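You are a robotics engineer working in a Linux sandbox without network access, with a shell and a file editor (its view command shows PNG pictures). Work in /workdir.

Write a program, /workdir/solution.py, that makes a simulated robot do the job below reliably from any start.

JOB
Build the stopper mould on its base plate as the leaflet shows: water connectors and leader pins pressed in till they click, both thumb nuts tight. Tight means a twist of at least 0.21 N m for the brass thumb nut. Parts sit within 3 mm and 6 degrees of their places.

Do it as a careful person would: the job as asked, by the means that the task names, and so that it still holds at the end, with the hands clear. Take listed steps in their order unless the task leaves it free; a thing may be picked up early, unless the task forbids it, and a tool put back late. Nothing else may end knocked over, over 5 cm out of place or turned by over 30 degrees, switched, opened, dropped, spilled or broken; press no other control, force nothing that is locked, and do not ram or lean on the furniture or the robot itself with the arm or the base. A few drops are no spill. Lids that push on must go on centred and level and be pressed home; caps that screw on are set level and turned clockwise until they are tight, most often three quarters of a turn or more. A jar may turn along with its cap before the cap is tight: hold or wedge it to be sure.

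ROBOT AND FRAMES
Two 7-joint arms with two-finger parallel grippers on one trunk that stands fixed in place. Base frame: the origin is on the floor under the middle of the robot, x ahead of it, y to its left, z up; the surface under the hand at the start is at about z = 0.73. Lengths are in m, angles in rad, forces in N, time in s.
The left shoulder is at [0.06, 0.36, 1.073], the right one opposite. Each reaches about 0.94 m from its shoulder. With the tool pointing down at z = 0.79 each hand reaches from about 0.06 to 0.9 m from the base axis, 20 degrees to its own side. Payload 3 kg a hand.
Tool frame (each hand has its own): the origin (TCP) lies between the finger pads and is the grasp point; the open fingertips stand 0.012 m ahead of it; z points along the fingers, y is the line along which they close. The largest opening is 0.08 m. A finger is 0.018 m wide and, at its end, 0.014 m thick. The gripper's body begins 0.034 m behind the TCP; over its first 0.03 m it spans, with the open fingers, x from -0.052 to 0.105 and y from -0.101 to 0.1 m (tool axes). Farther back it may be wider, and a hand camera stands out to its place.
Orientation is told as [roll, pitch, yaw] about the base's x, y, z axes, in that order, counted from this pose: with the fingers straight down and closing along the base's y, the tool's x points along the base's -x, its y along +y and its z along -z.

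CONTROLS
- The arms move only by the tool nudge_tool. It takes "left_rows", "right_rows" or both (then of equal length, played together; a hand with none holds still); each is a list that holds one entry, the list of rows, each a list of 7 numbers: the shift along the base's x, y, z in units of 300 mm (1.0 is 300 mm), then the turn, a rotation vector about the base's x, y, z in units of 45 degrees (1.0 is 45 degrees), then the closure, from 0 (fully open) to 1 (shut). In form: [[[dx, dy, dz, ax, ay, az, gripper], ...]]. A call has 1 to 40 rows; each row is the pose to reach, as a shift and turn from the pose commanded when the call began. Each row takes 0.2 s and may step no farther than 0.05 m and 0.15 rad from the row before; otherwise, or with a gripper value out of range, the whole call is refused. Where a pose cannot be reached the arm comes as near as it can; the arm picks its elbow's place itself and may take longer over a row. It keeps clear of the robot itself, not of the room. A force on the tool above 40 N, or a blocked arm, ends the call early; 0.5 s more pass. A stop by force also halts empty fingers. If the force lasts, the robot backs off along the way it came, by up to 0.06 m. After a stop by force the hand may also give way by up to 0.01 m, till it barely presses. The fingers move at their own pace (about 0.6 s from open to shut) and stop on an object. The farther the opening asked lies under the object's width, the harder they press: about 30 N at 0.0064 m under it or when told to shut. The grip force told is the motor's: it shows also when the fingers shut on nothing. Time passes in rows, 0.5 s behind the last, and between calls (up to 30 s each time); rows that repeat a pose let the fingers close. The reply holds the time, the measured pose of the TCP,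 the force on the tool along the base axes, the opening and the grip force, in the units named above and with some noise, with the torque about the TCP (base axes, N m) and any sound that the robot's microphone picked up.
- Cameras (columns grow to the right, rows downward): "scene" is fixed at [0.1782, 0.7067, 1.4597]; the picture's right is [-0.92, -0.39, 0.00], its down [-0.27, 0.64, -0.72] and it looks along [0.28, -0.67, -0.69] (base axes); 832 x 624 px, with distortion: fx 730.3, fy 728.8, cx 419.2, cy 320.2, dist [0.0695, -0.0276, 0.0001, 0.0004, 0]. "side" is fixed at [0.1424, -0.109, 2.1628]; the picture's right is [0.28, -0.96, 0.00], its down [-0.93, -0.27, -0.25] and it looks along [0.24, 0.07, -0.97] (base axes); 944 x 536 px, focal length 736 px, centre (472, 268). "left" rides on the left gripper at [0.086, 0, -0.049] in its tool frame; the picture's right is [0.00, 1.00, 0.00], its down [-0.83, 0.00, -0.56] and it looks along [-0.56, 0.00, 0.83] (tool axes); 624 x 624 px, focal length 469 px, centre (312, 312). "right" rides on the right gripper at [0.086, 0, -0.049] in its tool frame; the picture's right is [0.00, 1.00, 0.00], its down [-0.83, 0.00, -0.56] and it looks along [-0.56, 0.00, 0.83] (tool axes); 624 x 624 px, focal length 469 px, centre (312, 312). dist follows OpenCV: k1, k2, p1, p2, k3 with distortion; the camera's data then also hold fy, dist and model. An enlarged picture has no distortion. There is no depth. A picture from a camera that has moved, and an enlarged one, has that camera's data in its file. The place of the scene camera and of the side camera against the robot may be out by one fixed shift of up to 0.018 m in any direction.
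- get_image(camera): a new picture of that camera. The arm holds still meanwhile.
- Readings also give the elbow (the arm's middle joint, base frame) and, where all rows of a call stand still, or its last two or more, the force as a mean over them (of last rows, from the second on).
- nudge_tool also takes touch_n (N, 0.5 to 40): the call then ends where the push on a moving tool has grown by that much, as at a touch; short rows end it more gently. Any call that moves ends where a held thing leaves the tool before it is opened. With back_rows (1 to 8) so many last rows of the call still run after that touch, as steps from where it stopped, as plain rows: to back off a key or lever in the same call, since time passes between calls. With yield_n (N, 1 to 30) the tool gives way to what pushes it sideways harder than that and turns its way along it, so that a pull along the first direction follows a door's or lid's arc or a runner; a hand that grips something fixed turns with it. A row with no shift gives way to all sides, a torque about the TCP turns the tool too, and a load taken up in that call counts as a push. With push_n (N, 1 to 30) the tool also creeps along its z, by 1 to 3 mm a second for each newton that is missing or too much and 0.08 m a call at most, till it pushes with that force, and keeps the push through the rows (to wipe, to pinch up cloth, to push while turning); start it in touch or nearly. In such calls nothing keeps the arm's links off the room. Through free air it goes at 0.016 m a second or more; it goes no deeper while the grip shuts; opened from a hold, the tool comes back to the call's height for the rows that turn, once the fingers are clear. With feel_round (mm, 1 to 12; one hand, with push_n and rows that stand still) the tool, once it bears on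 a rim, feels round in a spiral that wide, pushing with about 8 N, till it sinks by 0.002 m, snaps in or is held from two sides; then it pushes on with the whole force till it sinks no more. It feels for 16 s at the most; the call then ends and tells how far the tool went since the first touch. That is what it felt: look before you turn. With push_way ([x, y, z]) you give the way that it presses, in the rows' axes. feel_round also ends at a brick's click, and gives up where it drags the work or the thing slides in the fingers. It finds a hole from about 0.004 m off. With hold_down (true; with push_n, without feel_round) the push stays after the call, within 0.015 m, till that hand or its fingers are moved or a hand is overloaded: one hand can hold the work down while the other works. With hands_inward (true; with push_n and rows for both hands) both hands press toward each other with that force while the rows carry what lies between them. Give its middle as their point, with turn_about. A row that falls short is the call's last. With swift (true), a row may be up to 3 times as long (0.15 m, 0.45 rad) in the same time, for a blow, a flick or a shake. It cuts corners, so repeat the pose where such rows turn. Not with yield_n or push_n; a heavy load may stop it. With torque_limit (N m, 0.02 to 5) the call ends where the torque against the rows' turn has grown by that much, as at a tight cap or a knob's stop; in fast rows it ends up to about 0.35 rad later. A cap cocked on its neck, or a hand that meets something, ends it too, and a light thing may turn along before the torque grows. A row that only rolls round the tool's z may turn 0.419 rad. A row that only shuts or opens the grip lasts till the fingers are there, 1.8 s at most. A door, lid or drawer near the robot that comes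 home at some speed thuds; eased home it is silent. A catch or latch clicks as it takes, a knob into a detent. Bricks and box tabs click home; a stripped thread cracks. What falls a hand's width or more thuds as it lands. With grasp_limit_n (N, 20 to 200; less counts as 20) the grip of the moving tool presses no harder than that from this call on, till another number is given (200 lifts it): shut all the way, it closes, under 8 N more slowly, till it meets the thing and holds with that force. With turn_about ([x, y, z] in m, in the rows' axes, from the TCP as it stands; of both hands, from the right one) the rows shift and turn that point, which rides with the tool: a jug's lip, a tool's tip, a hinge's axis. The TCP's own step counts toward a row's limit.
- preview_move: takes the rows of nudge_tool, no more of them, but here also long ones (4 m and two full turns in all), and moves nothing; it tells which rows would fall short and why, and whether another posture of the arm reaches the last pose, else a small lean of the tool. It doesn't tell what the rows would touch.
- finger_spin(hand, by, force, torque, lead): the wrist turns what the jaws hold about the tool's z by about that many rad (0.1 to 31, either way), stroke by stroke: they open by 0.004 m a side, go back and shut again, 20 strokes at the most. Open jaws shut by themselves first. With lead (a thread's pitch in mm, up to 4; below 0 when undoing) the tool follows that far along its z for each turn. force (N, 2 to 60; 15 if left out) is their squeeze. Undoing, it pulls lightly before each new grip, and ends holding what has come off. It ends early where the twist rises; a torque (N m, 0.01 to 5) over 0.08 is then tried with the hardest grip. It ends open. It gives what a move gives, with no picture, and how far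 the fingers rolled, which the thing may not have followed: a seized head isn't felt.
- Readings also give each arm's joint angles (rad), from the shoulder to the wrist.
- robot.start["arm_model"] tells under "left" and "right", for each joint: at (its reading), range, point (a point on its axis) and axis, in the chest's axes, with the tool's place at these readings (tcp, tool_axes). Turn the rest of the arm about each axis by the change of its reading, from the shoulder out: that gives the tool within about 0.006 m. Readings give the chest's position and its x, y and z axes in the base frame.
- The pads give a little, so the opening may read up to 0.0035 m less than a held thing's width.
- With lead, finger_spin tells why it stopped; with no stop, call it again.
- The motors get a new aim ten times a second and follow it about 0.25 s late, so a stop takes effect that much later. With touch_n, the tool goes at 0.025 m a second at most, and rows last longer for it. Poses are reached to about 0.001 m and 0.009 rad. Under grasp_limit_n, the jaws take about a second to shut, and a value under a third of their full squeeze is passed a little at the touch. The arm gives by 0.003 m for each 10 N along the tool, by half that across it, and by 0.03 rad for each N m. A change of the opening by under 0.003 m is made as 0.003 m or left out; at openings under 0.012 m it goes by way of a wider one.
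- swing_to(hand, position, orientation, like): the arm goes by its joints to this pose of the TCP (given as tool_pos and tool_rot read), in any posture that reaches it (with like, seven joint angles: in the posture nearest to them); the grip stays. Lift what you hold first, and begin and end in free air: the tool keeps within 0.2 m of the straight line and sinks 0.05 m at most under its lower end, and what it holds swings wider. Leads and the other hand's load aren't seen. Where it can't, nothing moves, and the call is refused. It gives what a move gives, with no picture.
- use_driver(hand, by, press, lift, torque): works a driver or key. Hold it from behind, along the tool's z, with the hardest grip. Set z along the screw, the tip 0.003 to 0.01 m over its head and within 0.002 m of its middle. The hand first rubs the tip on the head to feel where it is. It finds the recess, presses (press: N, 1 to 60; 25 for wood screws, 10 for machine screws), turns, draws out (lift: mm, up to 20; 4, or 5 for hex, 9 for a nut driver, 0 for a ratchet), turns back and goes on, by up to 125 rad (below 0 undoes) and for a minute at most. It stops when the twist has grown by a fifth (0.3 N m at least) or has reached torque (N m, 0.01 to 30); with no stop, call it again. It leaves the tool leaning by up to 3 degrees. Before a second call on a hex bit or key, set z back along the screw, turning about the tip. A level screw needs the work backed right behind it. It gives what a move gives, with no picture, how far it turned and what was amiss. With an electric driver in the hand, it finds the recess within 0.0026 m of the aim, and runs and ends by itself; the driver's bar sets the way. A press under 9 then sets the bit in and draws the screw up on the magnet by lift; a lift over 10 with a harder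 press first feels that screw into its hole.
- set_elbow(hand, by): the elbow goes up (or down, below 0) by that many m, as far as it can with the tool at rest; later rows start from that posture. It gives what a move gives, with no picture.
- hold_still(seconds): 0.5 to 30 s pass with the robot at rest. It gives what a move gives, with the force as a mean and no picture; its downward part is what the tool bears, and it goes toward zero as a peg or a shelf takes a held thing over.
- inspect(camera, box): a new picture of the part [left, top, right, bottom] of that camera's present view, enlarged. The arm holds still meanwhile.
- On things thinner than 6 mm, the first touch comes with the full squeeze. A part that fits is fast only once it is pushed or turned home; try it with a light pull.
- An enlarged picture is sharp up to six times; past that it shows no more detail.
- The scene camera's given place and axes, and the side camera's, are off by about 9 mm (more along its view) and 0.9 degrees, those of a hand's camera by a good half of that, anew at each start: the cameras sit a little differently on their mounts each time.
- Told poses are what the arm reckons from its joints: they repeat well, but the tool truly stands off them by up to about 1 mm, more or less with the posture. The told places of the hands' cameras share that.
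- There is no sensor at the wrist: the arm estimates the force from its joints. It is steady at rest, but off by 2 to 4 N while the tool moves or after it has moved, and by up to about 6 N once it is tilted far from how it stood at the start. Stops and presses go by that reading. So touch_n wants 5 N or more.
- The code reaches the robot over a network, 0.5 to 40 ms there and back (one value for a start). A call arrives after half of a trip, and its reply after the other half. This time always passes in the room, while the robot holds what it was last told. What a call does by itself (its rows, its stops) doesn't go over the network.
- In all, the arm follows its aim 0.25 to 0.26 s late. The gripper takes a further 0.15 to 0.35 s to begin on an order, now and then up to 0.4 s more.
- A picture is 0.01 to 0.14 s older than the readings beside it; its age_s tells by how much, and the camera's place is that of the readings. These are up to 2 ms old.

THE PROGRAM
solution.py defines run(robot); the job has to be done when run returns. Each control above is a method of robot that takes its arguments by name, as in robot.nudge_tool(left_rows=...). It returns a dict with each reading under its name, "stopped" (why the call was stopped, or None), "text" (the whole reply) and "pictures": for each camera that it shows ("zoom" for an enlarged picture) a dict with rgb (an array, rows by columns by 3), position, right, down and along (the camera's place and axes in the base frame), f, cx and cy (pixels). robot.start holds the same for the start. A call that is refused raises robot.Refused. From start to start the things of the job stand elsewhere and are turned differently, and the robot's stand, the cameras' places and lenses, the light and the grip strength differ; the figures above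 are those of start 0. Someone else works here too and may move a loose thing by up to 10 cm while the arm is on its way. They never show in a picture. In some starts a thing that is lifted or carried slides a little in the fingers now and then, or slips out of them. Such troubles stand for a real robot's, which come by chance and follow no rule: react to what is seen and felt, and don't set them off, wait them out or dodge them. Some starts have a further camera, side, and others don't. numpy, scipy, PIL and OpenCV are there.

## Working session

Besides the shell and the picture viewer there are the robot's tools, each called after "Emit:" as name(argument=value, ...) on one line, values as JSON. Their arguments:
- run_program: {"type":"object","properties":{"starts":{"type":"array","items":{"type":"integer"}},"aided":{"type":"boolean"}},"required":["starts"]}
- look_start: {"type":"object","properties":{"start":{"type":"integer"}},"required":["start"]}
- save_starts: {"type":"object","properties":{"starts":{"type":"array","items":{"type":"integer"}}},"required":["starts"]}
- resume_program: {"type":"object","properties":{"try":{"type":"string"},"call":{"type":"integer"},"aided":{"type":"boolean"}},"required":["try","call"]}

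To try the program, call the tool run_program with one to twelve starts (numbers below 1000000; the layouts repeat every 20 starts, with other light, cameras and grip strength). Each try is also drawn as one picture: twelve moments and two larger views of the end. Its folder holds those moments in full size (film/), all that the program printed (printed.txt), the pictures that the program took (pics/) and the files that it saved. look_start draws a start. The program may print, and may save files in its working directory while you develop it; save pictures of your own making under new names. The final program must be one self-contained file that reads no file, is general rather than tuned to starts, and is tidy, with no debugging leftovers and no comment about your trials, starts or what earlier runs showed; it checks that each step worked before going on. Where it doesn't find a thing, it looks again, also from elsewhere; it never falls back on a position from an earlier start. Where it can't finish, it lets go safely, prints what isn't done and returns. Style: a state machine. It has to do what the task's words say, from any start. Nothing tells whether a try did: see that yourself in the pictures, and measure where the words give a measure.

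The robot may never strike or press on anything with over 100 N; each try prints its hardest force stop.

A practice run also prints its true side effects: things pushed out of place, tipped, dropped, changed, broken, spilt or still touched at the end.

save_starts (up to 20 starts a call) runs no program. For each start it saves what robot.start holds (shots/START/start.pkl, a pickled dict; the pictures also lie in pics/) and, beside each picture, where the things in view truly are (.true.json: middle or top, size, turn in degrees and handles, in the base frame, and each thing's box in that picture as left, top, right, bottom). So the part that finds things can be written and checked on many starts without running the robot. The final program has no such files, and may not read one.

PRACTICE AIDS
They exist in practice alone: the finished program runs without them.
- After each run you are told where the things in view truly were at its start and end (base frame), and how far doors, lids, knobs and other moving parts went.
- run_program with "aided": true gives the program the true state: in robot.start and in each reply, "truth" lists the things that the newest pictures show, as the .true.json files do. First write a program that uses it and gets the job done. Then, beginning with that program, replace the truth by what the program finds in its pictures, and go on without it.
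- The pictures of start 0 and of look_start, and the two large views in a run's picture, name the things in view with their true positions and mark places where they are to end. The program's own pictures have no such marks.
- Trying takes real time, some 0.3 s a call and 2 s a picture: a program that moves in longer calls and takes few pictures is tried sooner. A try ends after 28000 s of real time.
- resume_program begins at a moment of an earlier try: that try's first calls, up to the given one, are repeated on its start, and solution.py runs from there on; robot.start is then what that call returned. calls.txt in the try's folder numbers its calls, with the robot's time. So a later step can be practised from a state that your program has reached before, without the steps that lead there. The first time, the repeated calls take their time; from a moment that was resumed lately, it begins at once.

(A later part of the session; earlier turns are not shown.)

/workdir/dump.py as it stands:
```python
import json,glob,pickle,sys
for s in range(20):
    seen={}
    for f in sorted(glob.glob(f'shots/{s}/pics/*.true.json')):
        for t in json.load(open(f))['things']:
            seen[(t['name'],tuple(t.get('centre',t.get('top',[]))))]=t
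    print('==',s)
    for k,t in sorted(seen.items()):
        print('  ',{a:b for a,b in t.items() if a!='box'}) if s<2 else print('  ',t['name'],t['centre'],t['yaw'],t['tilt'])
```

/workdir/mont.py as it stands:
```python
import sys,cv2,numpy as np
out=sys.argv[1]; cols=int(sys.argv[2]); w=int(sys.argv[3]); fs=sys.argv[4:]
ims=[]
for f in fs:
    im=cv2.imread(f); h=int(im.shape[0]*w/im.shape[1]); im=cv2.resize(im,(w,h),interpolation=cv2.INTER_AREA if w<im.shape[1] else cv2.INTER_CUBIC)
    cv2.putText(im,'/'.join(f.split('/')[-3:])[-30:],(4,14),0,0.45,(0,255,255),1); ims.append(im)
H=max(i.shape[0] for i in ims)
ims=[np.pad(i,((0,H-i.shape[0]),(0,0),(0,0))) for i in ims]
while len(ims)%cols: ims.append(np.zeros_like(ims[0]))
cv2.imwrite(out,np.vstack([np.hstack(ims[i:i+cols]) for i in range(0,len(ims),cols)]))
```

View /workdir/v/m1.png

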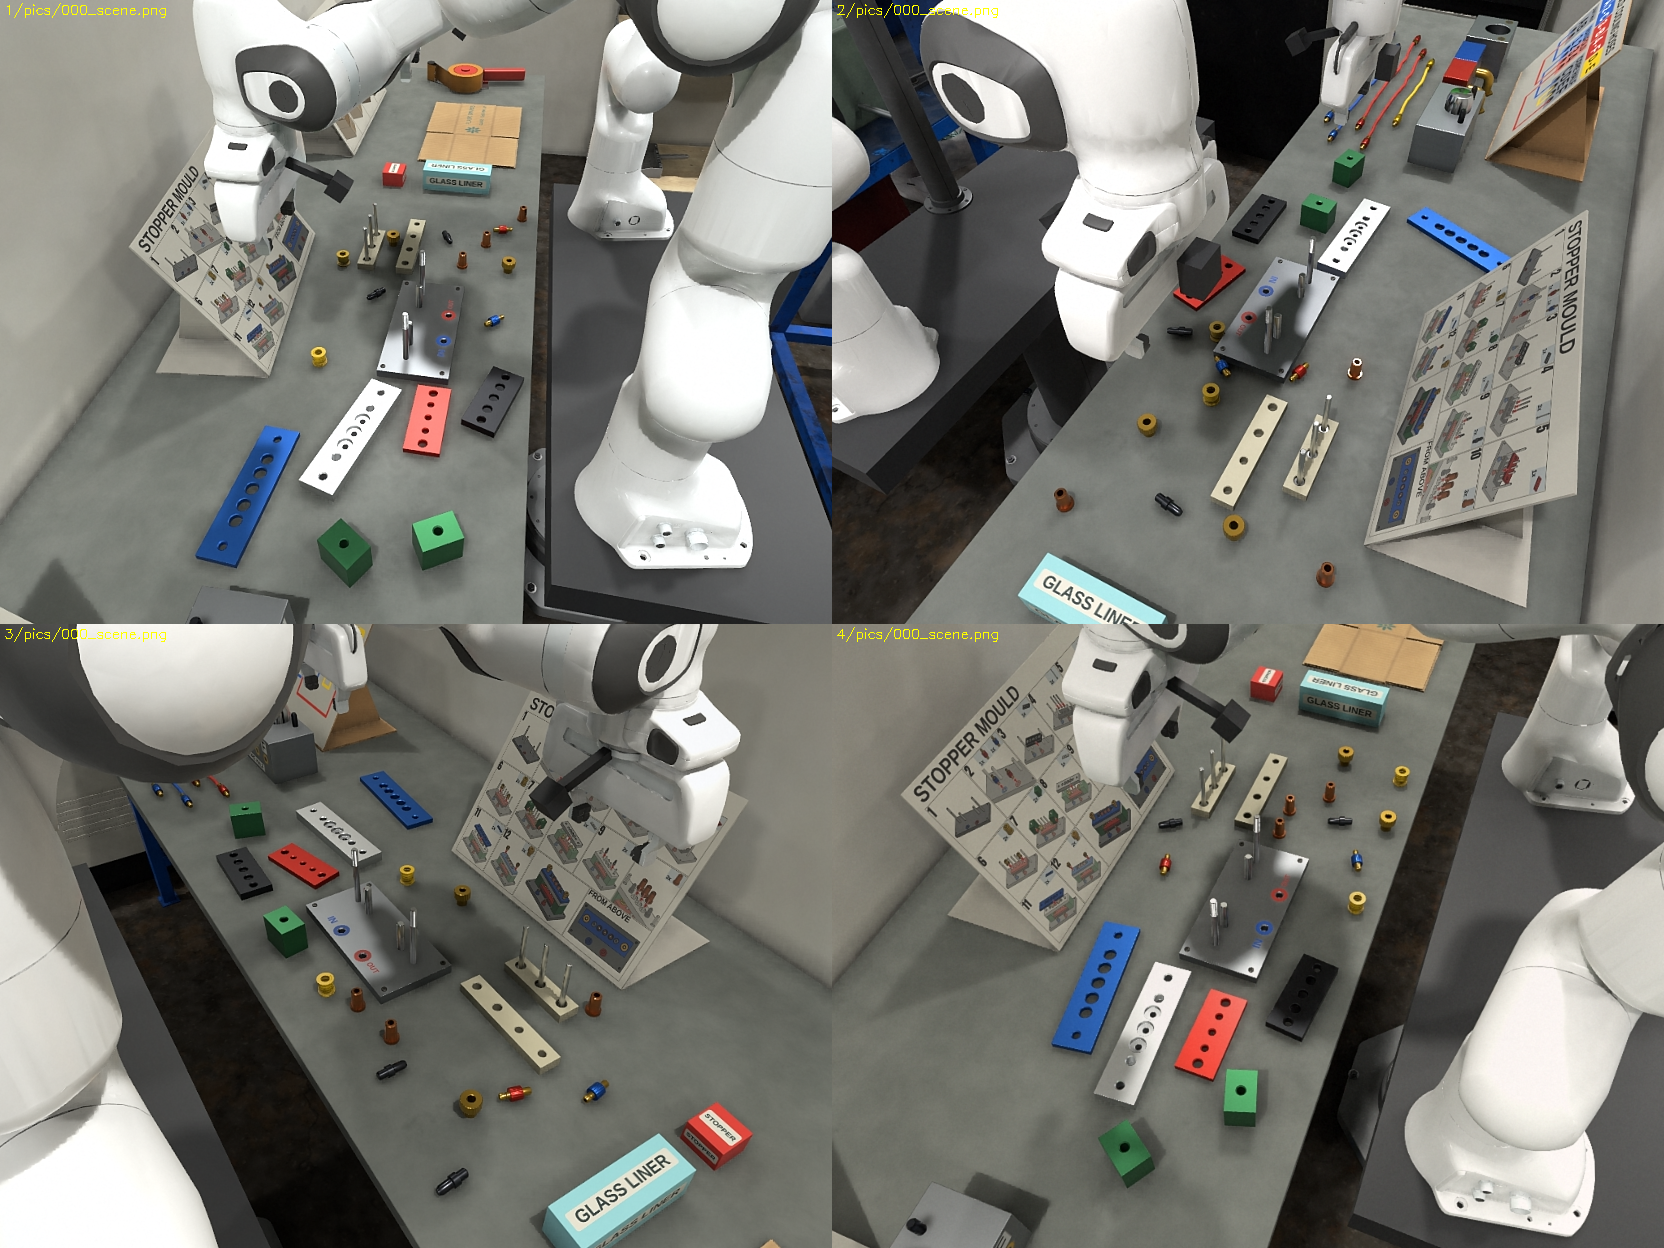

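```bash
cd /workdir; python3 dump.py > dump.txt; sed -n '150,400p' dump.txt | awk '{printf "%s |", $0} /^==/{print ""}' | sed 's/  */ /g'; for s in $(seq 0 19); do python3 -c "
import pickle,numpy as np
d=pickle.load(open('shots/$s/start.pkl','rb'))
print($s,d['left_tool_pos'],d['right_tool_pos'],d['left_tool_rot'],list(d['pictures']),d['pictures']['scene']['position'],d['pictures']['left']['f'],d['pictures']['left']['rgb'].shape,d['pictures']['scene']['rgb'].shape,d['chest position'])
"; done
```

```text
 red retainer plate [0.411, 0.298, 0.735] -88.0 0 | silver core plate [0.524, 0.328, 0.739] -85.0 0 | yellow return spring [0.387, -0.212, 0.742] -86.0 0 | yellow return spring [0.599, 0.023, 0.742] 55.0 0 |== 9 |
 black ejector plate [0.738, 0.522, 0.737] -165.0 0 | black leader pin [0.509, -0.198, 0.738] -6.0 90 | blue clamp plate [0.69, 0.307, 0.735] -103.0 0 | brass thumb nut [0.486, -0.151, 0.744] -116.0 0 | copper core [0.438, 0.017, 0.747] 91.0 0 | copper core [0.518, -0.096, 0.747] 104.0 0 | copper core [0.549, -0.252, 0.747] 91.0 0 | ejector pin [0.69, -0.107, 0.779] -90.0 0 | ejector pin [0.69, -0.062, 0.779] -90.0 0 | ejector pin [0.69, -0.017, 0.779] -90.0 0 | green riser block [0.411, 0.566, 0.755] 150.0 0 | green riser block [0.545, 0.603, 0.755] -36.0 0 | red retainer plate [0.443, 0.418, 0.735] -123.0 0 | silver core plate [0.595, 0.422, 0.739] -89.0 0 | yellow return spring [0.387, 0.161, 0.742] -7.0 0 | yellow return spring [0.661, 0.07, 0.742] 124.0 0 |== 10 |
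 black ejector plate [0.259, 0.19, 0.737] -91.0 0 | black leader pin [0.429, -0.228, 0.738] 76.0 90 | blue clamp plate [0.551, 0.283, 0.735] -84.0 0 | brass thumb nut [0.339, -0.266, 0.744] -124.0 0 | copper core [0.242, -0.14, 0.747] 53.0 0 | copper core [0.328, -0.205, 0.747] -69.0 0 | copper core [0.546, -0.357, 0.747] 124.0 0 | ejector pin [0.54, -0.257, 0.779] -90.0 0 | ejector pin [0.54, -0.212, 0.779] -90.0 0 | ejector pin [0.54, -0.167, 0.779] -90.0 0 | green riser block [0.233, 0.301, 0.755] -68.0 0 | green riser block [0.353, 0.383, 0.755] -101.0 0 | red retainer plate [0.343, 0.252, 0.735] -91.0 0 | silver core plate [0.467, 0.281, 0.739] -89.0 0 | yellow return spring [0.237, 0.025, 0.742] -26.0 0 | yellow return spring [0.289, -0.041, 0.742] -155.0 0 |== 11 |
 black ejector plate [0.483, 0.507, 0.737] 143.0 0 | black leader pin [0.739, 0.034, 0.738] 62.0 90 | blue clamp plate [0.716, 0.302, 0.735] 87.0 0 | brass thumb nut [0.5, -0.204, 0.744] 119.0 0 | copper core [0.416, -0.009, 0.747] -119.0 0 | copper core [0.559, -0.32, 0.747] -68.0 0 | copper core [0.68, 0.016, 0.747] -166.0 0 | ejector pin [0.69, -0.207, 0.779] -90.0 0 | ejector pin [0.69, -0.162, 0.779] -90.0 0 | ejector pin [0.69, -0.117, 0.779] -90.0 0 | green riser block [0.399, 0.36, 0.755] 114.0 0 | green riser block [0.499, 0.307, 0.755] 169.0 0 | red retainer plate [0.407, 0.21, 0.735] -102.0 0 | silver core plate [0.616, 0.31, 0.739] -101.0 0 | yellow return spring [0.388, -0.206, 0.742] -17.0 0 | yellow return spring [0.404, 0.046, 0.742] -62.0 0 |== 12 |
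 black ejector plate [0.375, 0.23, 0.737] -60.0 0 | black leader pin [0.415, -0.378, 0.738] -40.0 90 | blue clamp plate [0.666, 0.269, 0.735] -94.0 0 | brass thumb nut [0.666, -0.333, 0.744] -7.0 0 | copper core [0.441, -0.273, 0.747] 20.0 0 | copper core [0.528, -0.213, 0.747] -114.0 0 | copper core [0.601, -0.032, 0.747] 73.0 0 | ejector pin [0.64, -0.257, 0.779] -90.0 0 | ejector pin [0.64, -0.212, 0.779] -90.0 0 | ejector pin [0.64, -0.167, 0.779] -90.0 0 | green riser block [0.327, 0.366, 0.755] 149.0 0 | green riser block [0.624, 0.117, 0.755] 1.0 0 | red retainer plate [0.441, 0.417, 0.735] 135.0 0 | silver core plate [0.568, 0.364, 0.739] -90.0 0 | yellow return spring [0.366, -0.069, 0.742] -110.0 0 | yellow return spring [0.654, -0.09, 0.742] -117.0 0 |== 13 |
 black ejector plate [0.403, 0.188, 0.737] -78.0 0 | black leader pin [0.684, 0.02, 0.738] 123.0 90 | blue clamp plate [0.711, 0.237, 0.735] -94.0 0 | brass thumb nut [0.566, -0.415, 0.744] -103.0 0 | copper core [0.464, -0.154, 0.747] 117.0 0 | copper core [0.486, -0.368, 0.747] -52.0 0 | copper core [0.659, -0.329, 0.747] 107.0 0 | ejector pin [0.69, -0.257, 0.779] -90.0 0 | ejector pin [0.69, -0.212, 0.779] -90.0 0 | ejector pin [0.69, -0.167, 0.779] -90.0 0 | green riser block [0.404, 0.443, 0.755] 164.0 0 | green riser block [0.518, 0.28, 0.755] 55.0 0 | red retainer plate [0.552, 0.184, 0.735] 172.0 0 | silver core plate [0.61, 0.363, 0.739] 88.0 0 | yellow return spring [0.489, -0.205, 0.742] 63.0 0 | yellow return spring [0.558, -0.36, 0.742] -94.0 0 |== 14 |
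 black ejector plate [0.474, 0.219, 0.737] -56.0 0 | black leader pin [0.457, -0.415, 0.738] -148.0 90 | blue clamp plate [0.675, -0.01, 0.735] 82.0 0 | brass thumb nut [0.437, 0.017, 0.744] -64.0 0 | copper core [0.46, -0.28, 0.747] 108.0 0 | copper core [0.555, -0.338, 0.747] -57.0 0 | copper core [0.72, -0.353, 0.747] 117.0 0 | ejector pin [0.69, -0.257, 0.779] -90.0 0 | ejector pin [0.69, -0.212, 0.779] -90.0 0 | ejector pin [0.69, -0.167, 0.779] -90.0 0 | green riser block [0.58, 0.201, 0.755] 171.0 0 | green riser block [0.689, 0.21, 0.755] -109.0 0 | red retainer plate [0.466, 0.414, 0.735] -135.0 0 | silver core plate [0.641, 0.388, 0.739] -102.0 0 | yellow return spring [0.41, 0.115, 0.742] -70.0 0 | yellow return spring [0.544, -0.189, 0.742] 69.0 0 |== 15 |
 black ejector plate [0.265, -0.034, 0.737] -46.0 0 | black leader pin [0.574, -0.379, 0.738] 179.0 90 | blue clamp plate [0.607, 0.342, 0.735] 20.0 0 | brass thumb nut [0.296, -0.181, 0.744] 86.0 0 | copper core [0.36, -0.221, 0.747] -137.0 0 | copper core [0.381, -0.17, 0.747] 61.0 0 | copper core [0.5, 0.162, 0.747] 124.0 0 | ejector pin [0.54, -0.257, 0.779] -90.0 0 | ejector pin [0.54, -0.212, 0.779] -90.0 0 | ejector pin [0.54, -0.167, 0.779] -90.0 0 | green riser block [0.302, 0.119, 0.755] 169.0 0 | green riser block [0.324, 0.415, 0.755] -178.0 0 | red retainer plate [0.532, 0.014, 0.735] 111.0 0 | silver core plate [0.412, 0.353, 0.739] 79.0 0 | yellow return spring [0.244, 0.144, 0.742] -139.0 0 | yellow return spring [0.708, -0.209, 0.742] -81.0 0 |== 16 |
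 black ejector plate [0.242, 0.183, 0.737] -77.0 0 | black leader pin [0.308, 0.013, 0.738] 88.0 90 | blue clamp plate [0.569, 0.12, 0.735] -91.0 0 | brass thumb nut [0.22, 0.006, 0.744] -32.0 0 | copper core [0.295, -0.066, 0.747] -166.0 0 | copper core [0.347, -0.18, 0.747] 173.0 0 | copper core [0.412, -0.402, 0.747] -1.0 0 | ejector pin [0.54, -0.207, 0.779] -90.0 0 | ejector pin [0.54, -0.162, 0.779] -90.0 0 | ejector pin [0.54, -0.117, 0.779] -90.0 0 | green riser block [0.258, 0.403, 0.755] 1.0 0 | green riser block [0.392, 0.421, 0.755] -1.0 0 | red retainer plate [0.378, 0.294, 0.735] -95.0 0 | silver core plate [0.482, 0.363, 0.739] -75.0 0 | yellow return spring [0.365, -0.257, 0.742] -101.0 0 | yellow return spring [0.497, 0.043, 0.742] 151.0 0 |== 17 |
 black ejector plate [0.353, 0.195, 0.737] -70.0 0 | black leader pin [0.323, -0.06, 0.738] 74.0 90 | blue clamp plate [0.65, 0.291, 0.735] 130.0 0 | brass thumb nut [0.303, -0.21, 0.744] -44.0 0 | copper core [0.326, -0.153, 0.747] -100.0 0 | copper core [0.376, -0.196, 0.747] -153.0 0 | copper core [0.546, -0.056, 0.747] 1.0 0 | ejector pin [0.59, -0.307, 0.779] -90.0 0 | ejector pin [0.59, -0.262, 0.779] -90.0 0 | ejector pin [0.59, -0.217, 0.779] -90.0 0 | green riser block [0.32, 0.305, 0.755] -90.0 0 | green riser block [0.41, 0.305, 0.755] -90.0 0 | red retainer plate [0.422, 0.41, 0.735] -154.0 0 | silver core plate [0.489, 0.205, 0.739] -88.0 0 | yellow return spring [0.272, -0.063, 0.742] -33.0 0 | yellow return spring [0.556, 0.107, 0.742] -142.0 0 |== 18 |
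 black ejector plate [0.419, 0.365, 0.737] 78.0 0 | black leader pin [0.382, 0.08, 0.738] -11.0 90 | blue clamp plate [0.735, 0.507, 0.735] -120.0 0 | brass thumb nut [0.717, 0.133, 0.744] -75.0 0 | copper core [0.518, -0.179, 0.747] -92.0 0 | copper core [0.647, 0.114, 0.747] -61.0 0 | copper core [0.689, -0.165, 0.747] -71.0 0 | ejector pin [0.69, -0.107, 0.779] -90.0 0 | ejector pin [0.69, -0.062, 0.779] -90.0 0 | ejector pin [0.69, -0.017, 0.779] -90.0 0 | green riser block [0.416, 0.225, 0.755] 56.0 0 | green riser block [0.491, 0.616, 0.755] -108.0 0 | red retainer plate [0.706, 0.246, 0.735] -123.0 0 | silver core plate [0.521, 0.418, 0.739] -94.0 0 | yellow return spring [0.424, 0.009, 0.742] 89.0 0 | yellow return spring [0.459, -0.197, 0.742] 8.0 0 |== 19 |
 black ejector plate [0.528, 0.439, 0.737] -15.0 0 | black leader pin [0.402, -0.137, 0.738] -137.0 90 | blue clamp plate [0.649, 0.288, 0.735] -88.0 0 | brass thumb nut [0.411, -0.075, 0.744] -127.0 0 | copper core [0.388, 0.011, 0.747] 49.0 0 | copper core [0.39, -0.294, 0.747] 88.0 0 | copper core [0.5, -0.182, 0.747] -177.0 0 | ejector pin [0.64, -0.257, 0.779] -90.0 0 | ejector pin [0.64, -0.212, 0.779] -90.0 0 | ejector pin [0.64, -0.167, 0.779] -90.0 0 | green riser block [0.352, 0.279, 0.755] 121.0 0 | green riser block [0.657, 0.089, 0.755] -140.0 0 | red retainer plate [0.362, 0.147, 0.735] 99.0 0 | silver core plate [0.543, 0.261, 0.739] -101.0 0 | yellow return spring [0.609, -0.352, 0.742] 55.0 0 | yellow return spring [0.742, -0.26, 0.742] 118.0 0 |0 [0.519, 0.1208, 1.098] [0.5269, -0.4306, 1.106] [0.001, 0.003, 0.002] ['scene', 'right', 'left', 'side'] [0.1782 0.7067 1.4597] 469.1 (624, 624, 3) (624, 832, 3) [0.0001, -0.0002, 1.0729]
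1 [0.5702, 0.2083, 1.0428] [0.476, -0.2868, 1.0783] [0.0, 0.0, 0.0] ['scene', 'right', 'left', 'side'] [0.2697 0.8501 1.498 ] 469.1 (624, 624, 3) (624, 832, 3) [-0.0001, -0.0003, 1.0729]
2 [0.565, 0.2019, 1.035] [0.5632, -0.3236, 1.0951] [0.0, 0.0, 0.0] ['scene', 'right', 'left', 'side'] [ 0.7998 -0.6347  1.5177] 469.1 (624, 624, 3) (624, 832, 3) [-0.0001, 0.0001, 1.073]
3 [0.5337, 0.2495, 1.0516] [0.6134, -0.2477, 1.0628] [0.0, 0.0, 0.0] ['scene', 'right', 'left', 'side'] [ 0.1292 -0.6501  1.4668] 469.1 (624, 624, 3) (624, 832, 3) [-0.0001, 0.0, 1.0729]
4 [0.5145, 0.2098, 1.1007] [0.4874, -0.1869, 1.1097] [0.0, 0.0, -0.002] ['scene', 'right', 'left', 'side'] [0.1987 0.7397 1.6244] 469.1 (624, 624, 3) (624, 832, 3) [-0.0001, 0.0001, 1.0731]
5 [0.5292, 0.2344, 1.0818] [0.4874, -0.2496, 1.0336] [0.0, 0.0, 0.0] ['scene', 'right', 'left', 'side'] [-0.0245  0.9975  1.6218] 469.1 (624, 624, 3) (624, 832, 3) [-0.0001, -0.0001, 1.0729]
6 [0.5247, 0.1263, 1.0606] [0.4957, -0.3328, 1.0471] [0.0, 0.0, 0.0] ['scene', 'right', 'left', 'side'] [0.1179 0.6333 1.4558] 469.1 (624, 624, 3) (624, 832, 3) [0.0001, -0.0, 1.0731]
7 [0.6875, 0.1285, 1.0861] [0.4823, -0.2789, 1.1219] [0.0, 0.0, -0.002] ['scene', 'right', 'left', 'side'] [ 0.806  -0.461   1.7023] 469.1 (624, 624, 3) (624, 832, 3) [0.0, -0.0001, 1.073]
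8 [0.4059, 0.0642, 1.1153] [0.4713, -0.3619, 1.0925] [0.0, 0.0, 0.002] ['scene', 'right', 'left', 'side'] [ 0.0644 -0.5783  1.4537] 469.1 (624, 624, 3) (624, 832, 3) [-0.0, -0.0001, 1.073]
9 [0.571, 0.3662, 1.11] [0.6393, -0.147, 1.1184] [0.0, 0.0, 0.0] ['scene', 'right', 'left', 'side'] [-0.188   1.0268  1.6417] 469.1 (624, 624, 3) (624, 832, 3) [0.0, 0.0, 1.073]
10 [0.638, 0.2148, 1.0295] [0.4816, -0.2783, 1.0479] [0.0, 0.0, 0.0] ['scene', 'right', 'left', 'side'] [ 0.0708 -0.6764  1.479 ] 469.1 (624, 624, 3) (624, 832, 3) [0.0001, 0.0001, 1.073]
11 [0.6238, 0.2651, 1.094] [0.5185, -0.2813, 1.0524] [0.0, 0.0, 0.0] ['scene', 'right', 'left', 'side'] [-0.0696  1.0549  1.586 ] 469.1 (624, 624, 3) (624, 832, 3) [-0.0001, 0.0001, 1.0729]
12 [0.5171, 0.2109, 1.073] [0.5113, -0.3226, 1.1082] [0.0, 0.002, -0.002] ['scene', 'right', 'left', 'side'] [ 0.7585 -0.402   1.668 ] 469.1 (624, 624, 3) (624, 832, 3) [-0.0001, -0.0, 1.0731]
13 [0.6324, 0.1764, 1.1251] [0.4439, -0.3218, 1.051] [0.0, -0.002, -0.002] ['scene', 'right', 'left', 'side'] [0.034  0.7014 1.3726] 469.1 (624, 624, 3) (624, 832, 3) [0.0001, 0.0002, 1.0733]
14 [0.486, 0.198, 1.0844] [0.6176, -0.2855, 1.0387] [0.0, 0.0, 0.0] ['scene', 'right', 'left', 'side'] [0.8127 0.6624 1.5703] 469.1 (624, 624, 3) (624, 832, 3) [0.0001, 0.0001, 1.0729]
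15 [0.4094, 0.033, 1.0534] [0.4726, -0.3634, 1.0322] [0.0, 0.0, 0.0] ['scene', 'right', 'left', 'side'] [0.1907 0.6895 1.5169] 469.1 (624, 624, 3) (624, 832, 3) [0.0001, 0.0001, 1.0731]
16 [0.5573, 0.262, 1.0204] [0.5176, -0.2899, 1.0296] [0.0, 0.0, 0.0] ['scene', 'right', 'left', 'side'] [-0.0112 -0.9963  1.5838] 469.1 (624, 624, 3) (624, 832, 3) [0.0002, 0.0, 1.0731]
17 [0.6427, 0.1245, 1.1074] [0.5312, -0.3573, 1.1029] [0.0, -0.002, -0.002] ['scene', 'right', 'left', 'side'] [ 0.1336 -0.7528  1.4428] 469.1 (624, 624, 3) (624, 832, 3) [0.0, -0.0001, 1.073]
18 [0.4785, 0.197, 1.1216] [0.6294, -0.2261, 1.1237] [0.002, 0.0, 0.0] ['scene', 'right', 'left', 'side'] [ 0.2438 -0.5476  1.3831] 469.1 (624, 624, 3) (624, 832, 3) [-0.0001, -0.0001, 1.0729]
19 [0.6498, 0.2017, 1.0279] [0.5714, -0.2674, 1.0654] [0.0, 0.0, -0.002] ['scene', 'right', 'left', 'side'] [ 0.1279 -0.5766  1.4542] 469.1 (624, 624, 3) (624, 832, 3) [-0.0, -0.0, 1.0729]
```

```bash
cd /workdir; cat > solution.py <<'E'
import numpy as np, pickle
from scipy.spatial.transform import Rotation as Rot
R0=np.diag([-1.,1,-1])
def run(robot):
    r=robot.get_image(camera='side')
    print(r['text'])
    r=robot.inspect(camera='side',box=[365,0,610,165])
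    print(r['text']); print({k:(v if k!='rgb' else v.shape) for k,v in r['pictures']['zoom'].items()})
    # look at leaflet with the left hand
    rows=[[ -0.05/0.3*k/10,-0.05/0.3*k/10,-0.05/0.3*k/10,0,-0.45*k/10,0,0] for k in range(1,11)]
    r=robot.preview_move(left_rows=[rows]); print(r)
    r=robot.nudge_tool(left_rows=[rows])
    print({k:v for k,v in r.items() if k!='pictures'}, list(r['pictures']))
    r=robot.get_image(camera='left')
    for b in ([100,150,340,390],[300,150,540,390],[100,330,340,570],[300,330,540,570]):
        r=robot.inspect(camera='left',box=b)
        print({k:(v if k!='rgb' else v.shape) for k,v in r['pictures']['zoom'].items()})
E
```

```text
(no output)
```

Emit:
run_program(starts=[0], aided=true)

```text
start 0: the program ran to its end; ended at 3 s after 9 calls; force stops 0; side effects: none; picture: runs/002_start0/film.png
truly, at the start (base frame, m): black ejector plate middle [0.41, 0.214, 0.737], turned -101.0 degrees; red retainer plate middle [0.511, 0.266, 0.735], turned -90.0 degrees; silver core plate middle [0.603, 0.326, 0.739], turned 97.0 degrees; blue clamp plate middle [0.7, 0.269, 0.735], turned -94.0 degrees; ejector pin middle [0.69, -0.167, 0.779], turned -90.0 degrees; copper core middle [0.482, -0.194, 0.747], turned -138.0 degrees; ejector pin middle [0.69, -0.212, 0.779], turned -90.0 degrees; copper core middle [0.769, -0.179, 0.747], turned -7.0 degrees; ejector pin middle [0.69, -0.257, 0.779], turned -90.0 degrees; copper core middle [0.542, -0.253, 0.747], turned 136.0 degrees; yellow return spring middle [0.417, -0.396, 0.742], turned 70.0 degrees; green riser block middle [0.468, 0.401, 0.755], turned 135.0 degrees; yellow return spring middle [0.392, -0.17, 0.742], turned 40.0 degrees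; green riser block middle [0.434, 0.104, 0.755], turned 79.0 degrees; black leader pin middle [0.678, 0.073, 0.738], turned 95.0 degrees; brass thumb nut middle [0.642, -0.406, 0.744], turned -106.0 degrees
truly, at the end (base frame, m): black ejector plate middle [0.41, 0.214, 0.737], turned -101.0 degrees; red retainer plate middle [0.511, 0.266, 0.735], turned -90.0 degrees; silver core plate middle [0.603, 0.326, 0.739], turned 97.0 degrees; blue clamp plate middle [0.7, 0.269, 0.735], turned -94.0 degrees; ejector pin middle [0.69, -0.167, 0.779], turned -90.0 degrees; copper core middle [0.482, -0.194, 0.747], turned -138.0 degrees; ejector pin middle [0.69, -0.212, 0.779], turned -90.0 degrees; copper core middle [0.769, -0.179, 0.747], turned -7.0 degrees; ejector pin middle [0.69, -0.257, 0.779], turned -90.0 degrees; copper core middle [0.542, -0.253, 0.747], turned 136.0 degrees; yellow return spring middle [0.417, -0.396, 0.742], turned 70.0 degrees; green riser block middle [0.468, 0.401, 0.755], turned 135.0 degrees; yellow return spring middle [0.392, -0.17, 0.742], turned 40.0 degrees; green riser block middle [0.434, 0.104, 0.755], turned 79.0 degrees; black leader pin middle [0.678, 0.073, 0.738], turned 95.0 degrees; brass thumb nut middle [0.642, -0.406, 0.744], turned -106.0 degrees
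in', 'centre': [0.69, -0.212, 0.779], 'size': [0.014, 0.014, 0.088], 'yaw': -90.0, 'tilt': 0, 'foot_top_z': [0.735, 0.823]}, {'name': 'copper core', 'centre': [0.769, -0.179, 0.747], 'size': [0.022, 0.021, 0.034], 'yaw': -7.0, 'tilt': 0, 'foot_top_z': [0.73, 0.764]}, {'name': 'ejector pin', 'centre': [0.69, -0.257, 0.779], 'size': [0.014, 0.014, 0.088], 'yaw': -90.0, 'tilt': 0, 'foot_top_z': [0.735, 0.823]}, {'name': 'copper core', 'centre': [0.542, -0.253, 0.747], 'size': [0.022, 0.021, 0.034], 'yaw': 136.0, 'tilt': 0, 'foot_top_z': [0.73, 0.764]}, {'name': 'yellow return spring', 'centre': [0.417, -0.396, 0.742], 'size': [0.025, 0.024, 0.025], 'yaw': 70.0, 'tilt': 0, 'foot_top_z': [0.73, 0.755]}, {'name': 'green riser block', 'centre': [0.468, 0.401, 0.755], 'size': [0.04, 0.056, 0.05], 'yaw': 135.0, 'tilt': 0, 'foot_top_z': [0.73, 0.78]}, {'name': 'yellow return spring', 'centre': [0.392, -0.17, 0.742], 'size': [0.025, 0.024, 0.025], 'yaw': 40.0, 'tilt': 0, 'foot_top_z': [0.73, 0.755]}, {'name': 'green riser block', 'centre': [0.434, 0.104, 0.755], 'size': [0.04, 0.056, 0.05], 'yaw': 79.0, 'tilt': 0, 'foot_top_z': [0.73, 0.78]}, {'name': 'black leader pin', 'centre': [0.678, 0.073, 0.738], 'size': [0.016, 0.016, 0.041], 'yaw': 95.0, 'tilt': 90, 'foot_top_z': [0.73, 0.746]}, {'name': 'brass thumb nut', 'centre': [0.642, -0.406, 0.744], 'size': [0.028, 0.028, 0.028], 'yaw': -106.0, 'tilt': 0, 'foot_top_z': [0.73, 0.758]}]} []
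{'position': array([0.3708, 0.0705, 1.0641]), 'right': array([-0.0029,  1.    ,  0.0015]), 'down': array([5.859e-01, 6.000e-04, 8.103e-01]), 'along': array([ 0.8103,  0.0033, -0.5859]), 'f': 1219.8, 'cx': 551.2, 'cy': 421.2, 'age_s': 0.034, 'rgb': (624, 624, 3)}
{'position': array([0.3707, 0.0704, 1.0641]), 'right': array([-0.0027,  1.    ,  0.0015]), 'down': array([5.859e-01, 5.000e-04, 8.103e-01]), 'along': array([ 0.8103,  0.0031, -0.5859]), 'f': 1219.8, 'cx': 31.2, 'cy': 421.2, 'age_s': 0.03, 'rgb': (624, 624, 3)}
{'position': array([0.3706, 0.0704, 1.0642]), 'right': array([-0.0026,  1.    ,  0.0014]), 'down': array([5.860e-01, 4.000e-04, 8.103e-01]), 'along': array([ 0.8103,  0.003 , -0.586 ]), 'f': 1219.8, 'cx': 551.2, 'cy': -46.8, 'age_s': 0.037, 'rgb': (624, 624, 3)}
{'position': array([0.3706, 0.0705, 1.0642]), 'right': array([-0.0026,  1.    ,  0.0014]), 'down': array([5.860e-01, 4.000e-04, 8.102e-01]), 'along': array([ 0.8102,  0.003 , -0.586 ]), 'f': 1219.8, 'cx': 31.2, 'cy': -46.8, 'age_s': 0.024, 'rgb': (624, 624, 3)}
```

```bash
cd /workdir; ls -R runs/002_start0 | head -50; cat runs/002_start0/calls.txt; cut -c1-1500 runs/002_start0/printed.txt | head -60
```

```text
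runs/002_start0:
calls.txt
film
film.png
pics
printed.txt
solution.py

runs/002_start0/film:
00_0s.png
01_0s.png
02_0s.png
03_0s.png
04_0s.png
05_0s.png
06_3s.png
07_3s.png
08_3s.png
09_3s.png
10_3s.png
11_3s.png

runs/002_start0/pics:
000_left.json
000_left.png
000_right.json
000_right.png
000_scene.json
000_scene.png
000_side.json
000_side.png
001_side.json
001_side.png
002_zoom.json
002_zoom.png
005_left.json
005_left.png
006_zoom.json
006_zoom.png
007_zoom.json
007_zoom.png
008_zoom.json
008_zoom.png
009_zoom.json
009_zoom.png
1 0.1 s get_image
2 0.1 s inspect
3 0.1 s preview_move
4 2.7 s nudge_tool
5 2.7 s get_image
6 2.7 s inspect
7 2.7 s inspect
8 2.8 s inspect
9 2.8 s inspect
taken
3.25 times; it has an f, cx and cy of its own
{'position': array([ 0.1424, -0.109 ,  2.1628]), 'right': array([ 0.2761, -0.9611,  0.    ]), 'down': array([-0.9311, -0.2675, -0.2479]), 'along': array([ 0.2383,  0.0685, -0.9688]), 'f': 2391.9, 'cx': 421.6, 'cy': 870.6, 'age_s': 0.086, 'rgb': (536, 944, 3)}
{'stopped': None, 'text': 'every row is in reach', 'every row is in reach': '', 'truth': [{'name': 'black ejector plate', 'centre': [0.41, 0.214, 0.737], 'size': [0.128, 0.056, 0.014], 'yaw': -101.0, 'tilt': 0, 'foot_top_z': [0.73, 0.744]}, {'name': 'red retainer plate', 'centre': [0.511, 0.266, 0.735], 'size': [0.128, 0.056, 0.01], 'yaw': -90.0, 'tilt': 0, 'foot_top_z': [0.73, 0.74]}, {'name': 'silver core plate', 'centre': [0.603, 0.326, 0.739], 'size': [0.212, 0.056, 0.018], 'yaw': 97.0, 'tilt': 0, 'foot_top_z': [0.73, 0.748]}, {'name': 'blue clamp plate', 'centre': [0.7, 0.269, 0.735], 'size': [0.212, 0.056, 0.01], 'yaw': -94.0, 'tilt': 0, 'foot_top_z': [0.73, 0.74]}, {'name': 'ejector pin', 'centre': [0.69, -0.167, 0.779], 'size': [0.014, 0.014, 0.088], 'yaw': -90.0, 'tilt': 0, 'foot_top_z':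 [0.735, 0.823]}, {'name': 'copper core', 'centre': [0.482, -0.194, 0.747], 'size': [0.022, 0.021, 0.034], 'yaw': -138.0, 'tilt': 0, 'foot_top_z': [0.73, 0.764]}, {'name': 'ejector pin', 'centre': [0.69, -0.212, 0.779], 'size': [0.014, 0.014, 0.088], 'yaw': -90.0, 'tilt': 0, 'foot_top_z': [0.735, 0.823]}, {'name': 'copper core', 'centre': [0.769, -0.179, 0.747], 'size': [0.022, 0.021, 0.034], 'yaw': -7.0, 'tilt': 0, 'foot_top_z': [0.73, 0.764]}, {'name': 'ejector pin', 'centre': [0.69, -0.257, 0.779], 'size': [0.014, 0.014, 0.088], 'yaw': -90.0, 'tilt': 0, 'foot_top_z': [0.735, 0.823]}, {'name': 'copper core', 'centre': [0.542, -0.253, 0.747], 'size': [0.022, 0.021, 0.034], 'yaw': 136
{'stopped': None, 'text': "time_s: 2.7\nleft_tool_pos: [0.4685, 0.0715, 1.0479]\nleft_tool_rot: [0.002, -0.346, 0.004]\nleft_force: [0.5, 0.3, -1.2]\nleft_torque: [0.1, 0.01, -0.13]\nleft_grip_width: 0.0799\nleft_gripper_force: 0.0\nleft_joint angles: [0.391, -0.234, 0.26, 2.473, -0.257, 0.634, 0.845]\nleft_elbow: [0.0559, 0.339, 1.399]\nright_tool_pos: [0.527, -0.4305, 1.1059]\nright_tool_rot: [0.0, 0.0, 0.0]\nright_force: [0.1, 0.0, -1.3]\nright_torque: [0.01, -0.04, 0.11]\nright_grip_width: 0.0799\nright_gripper_force: 0.0\nright_joint angles: [-0.14, -0.253, -0.01, 2.257, -0.002, 1.136, -0.148]\nright_elbow: [0.0611, -0.361, 1.4002]\nleft joints allow a turn about the tool's z of: [4.712, -2.094]\nchest position: [0.0002, -0.0002, 1.0729]\nchest axes: [[1.0, 0.0, -0.0001], [0.0, 1.0, 0.0], [0.0001, 0.0, 1.0]]", 'time_s': 2.7, 'left_tool_pos': [0.4685, 0.0715, 1.0479], 'left_tool_rot': [0.002, -0.346, 0.004], 'left_force': [0.5, 0.3, -1.2], 'left_torque': [0.1, 0.01, -0.13], 'left_grip_width': 0.0799, 'left_gripper_force': 0.0, 'left_joint angles': [0.391, -0.234, 0.26, 2.473, -0.257, 0.634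, 0.845], 'left_elbow': [0.0559, 0.339, 1.399], 'right_tool_pos': [0.527, -0.4305, 1.1059], 'right_tool_rot': [0.0, 0.0, 0.0], 'right_force': [0.1, 0.0, -1.3], 'right_torque': [0.01, -0.04, 0.11], 'right_grip_width': 0.0799, 'right_gripper_force': 0.0, 'right_joint angles': [-0.14, -0.253, -0.01, 2.257, -0.002, 1.136, -0.148], 'right_elbow': [0.0611, -0.361, 1.4002], "left joints allow a
{'position': array([0.3708, 0.0705, 1.0641]), 'right': array([-0.0029,  1.    ,  0.0015]), 'down': array([5.859e-01, 6.000e-04, 8.103e-01]), 'along': array([ 0.8103,  0.0033, -0.5859]), 'f': 1219.8, 'cx': 551.2, 'cy': 421.2, 'age_s': 0.034, 'rgb': (624, 624, 3)}
{'position': array([0.3707, 0.0704, 1.0641]), 'right': array([-0.0027,  1.    ,  0.0015]), 'down': array([5.859e-01, 5.000e-04, 8.103e-01]), 'along': array([ 0.8103,  0.0031, -0.5859]), 'f': 1219.8, 'cx': 31.2, 'cy': 421.2, 'age_s': 0.03, 'rgb': (624, 624, 3)}
{'position': array([0.3706, 0.0704, 1.0642]), 'right': array([-0.0026,  1.    ,  0.0014]), 'down': array([5.860e-01, 4.000e-04, 8.103e-01]), 'along': array([ 0.8103,  0.003 , -0.586 ]), 'f': 1219.8, 'cx': 551.2, 'cy': -46.8, 'age_s': 0.037, 'rgb': (624, 624, 3)}
{'position': array([0.3706, 0.0705, 1.0642]), 'right': array([-0.0026,  1.    ,  0.0014]), 'down': array([5.860e-01, 4.000e-04, 8.102e-01]), 'along': array([ 0.8102,  0.003 , -0.586 ]), 'f': 1219.8, 'cx': 31.2, 'cy': -46.8, 'age_s': 0.024, 'rgb': (624, 624, 3)}
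```

View /workdir/runs/002_start0/film.png

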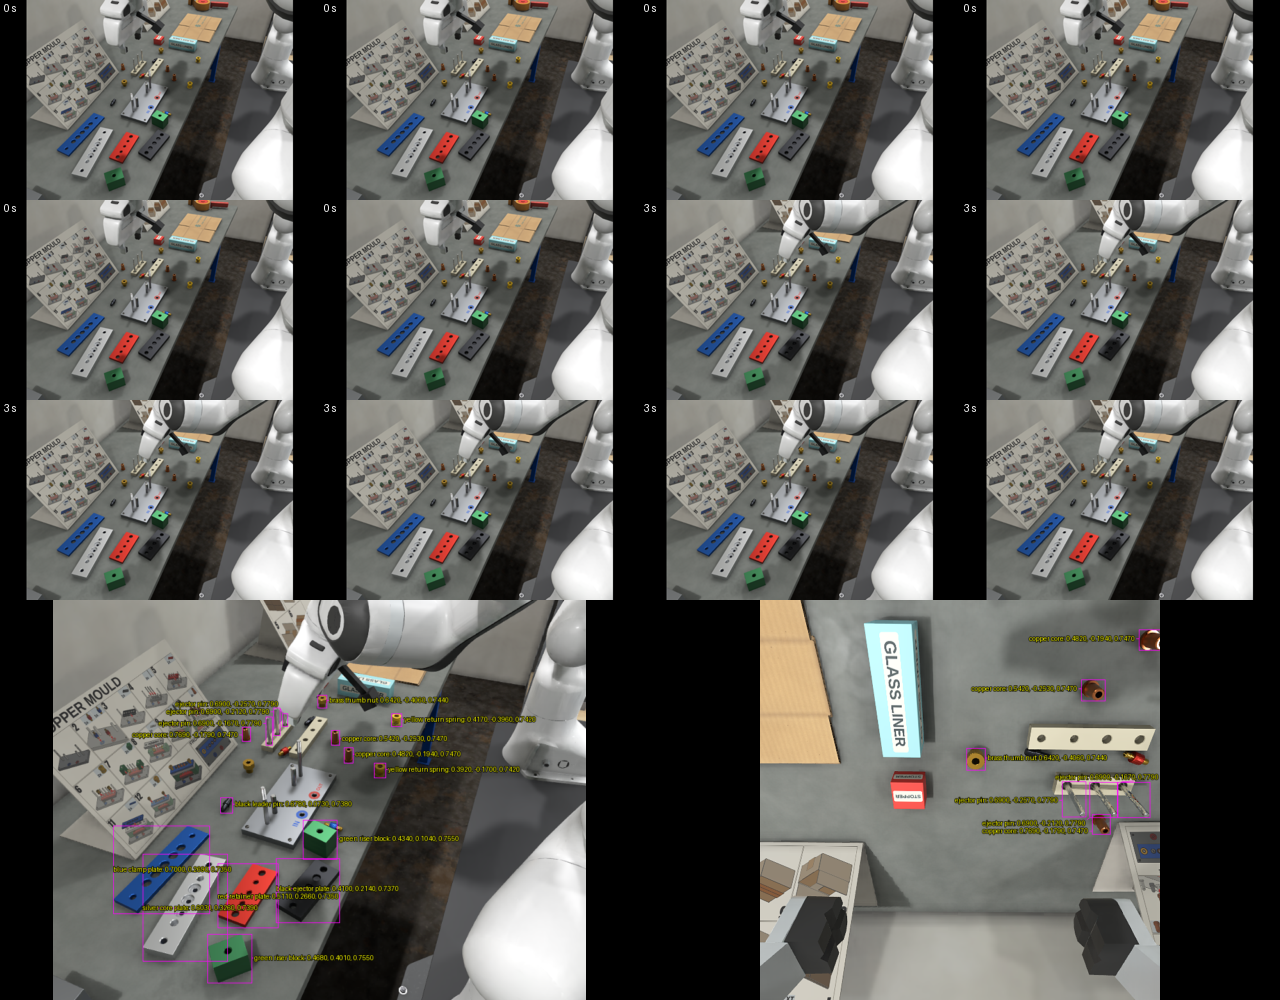

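```bash
cd /workdir; python3 -c "
import cv2,numpy as np
p='runs/002_start0/pics/'
a=[cv2.imread(p+f'00{i}_zoom.png') for i in (6,7,8,9)]
im=np.vstack([np.hstack(a[:2]),np.hstack(a[2:])])[::-1,::-1]
cv2.imwrite('v/leaf.png',im)
"
```

```text
(no output)
```

View /workdir/v/leaf.png

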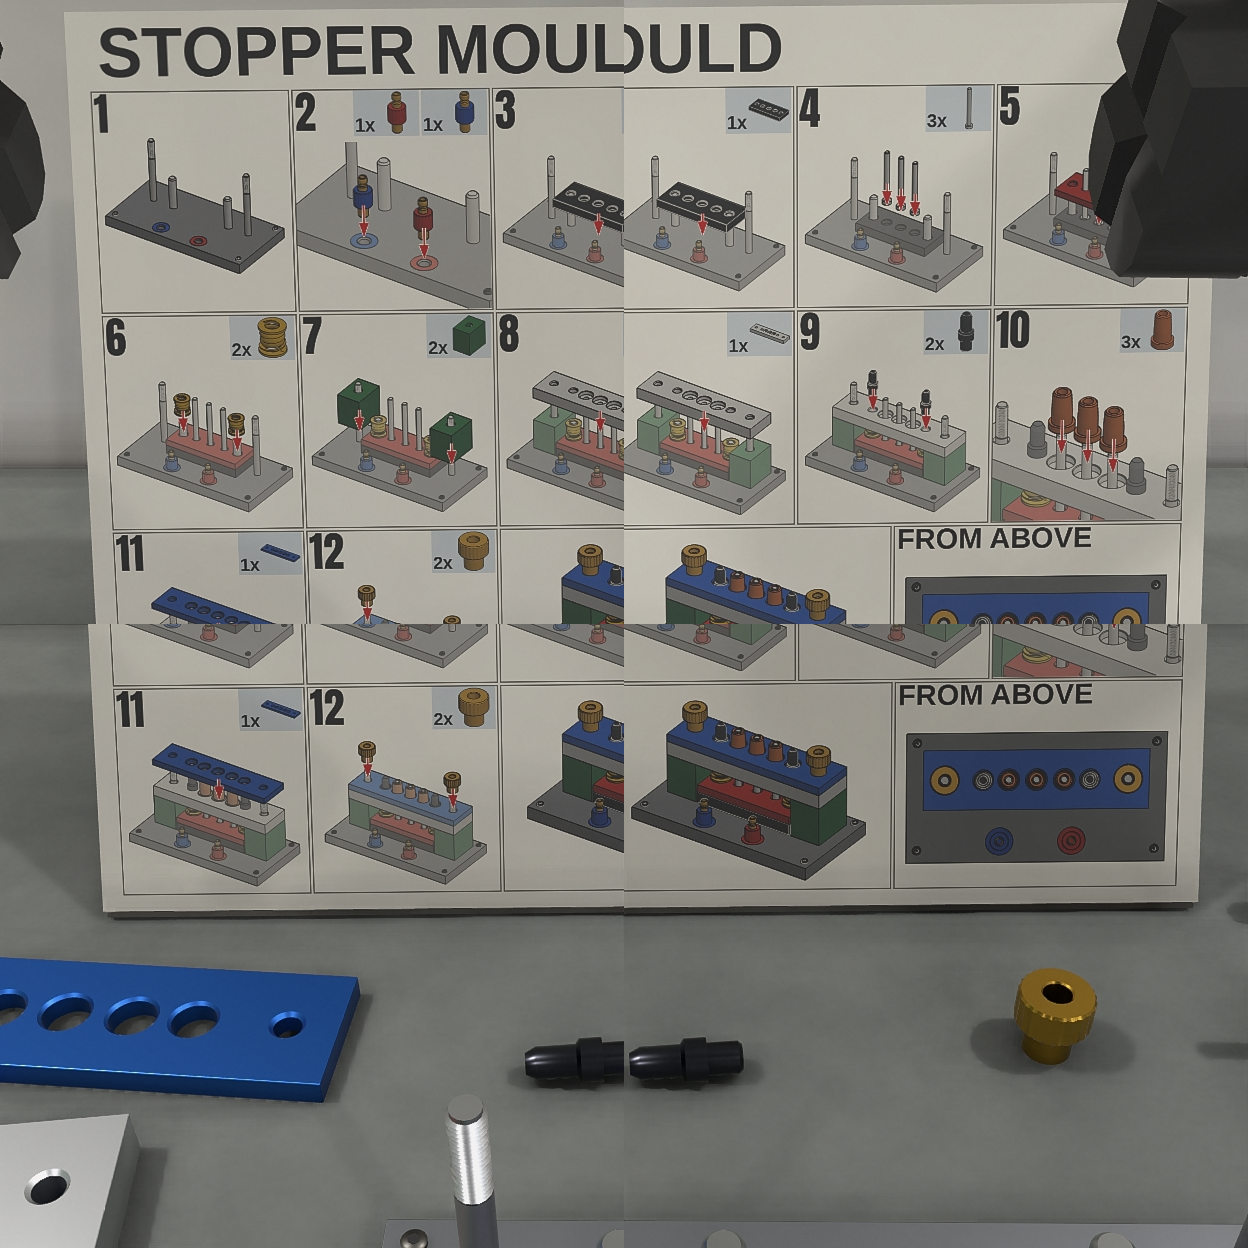

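View /workdir/runs/002_start0/pics/005_left.png

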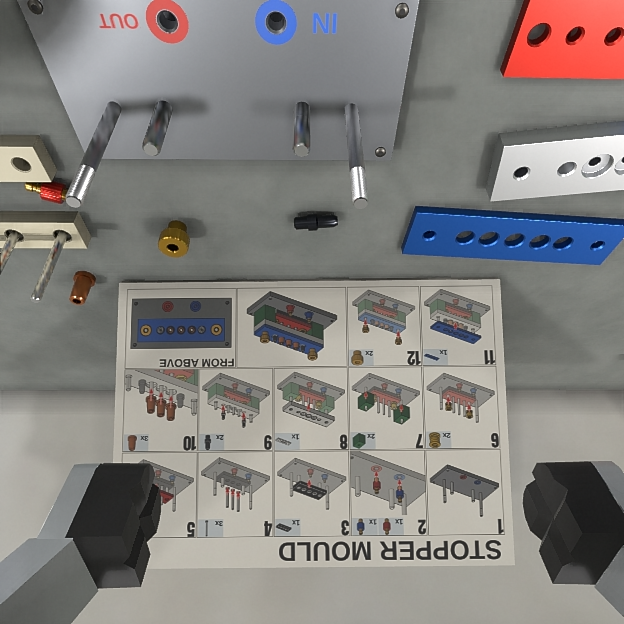

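```bash
cd /workdir; python3 mont.py v/m1.png 5 380 $(for s in $(seq 0 19); do echo shots/$s/pics/000_left.png; done); python3 mont.py v/m2.png 3 640 $(for s in 2 5 7 9 13 14 15 16 18; do echo shots/$s/pics/000_side.png; done)
```

```text
(no output)
```

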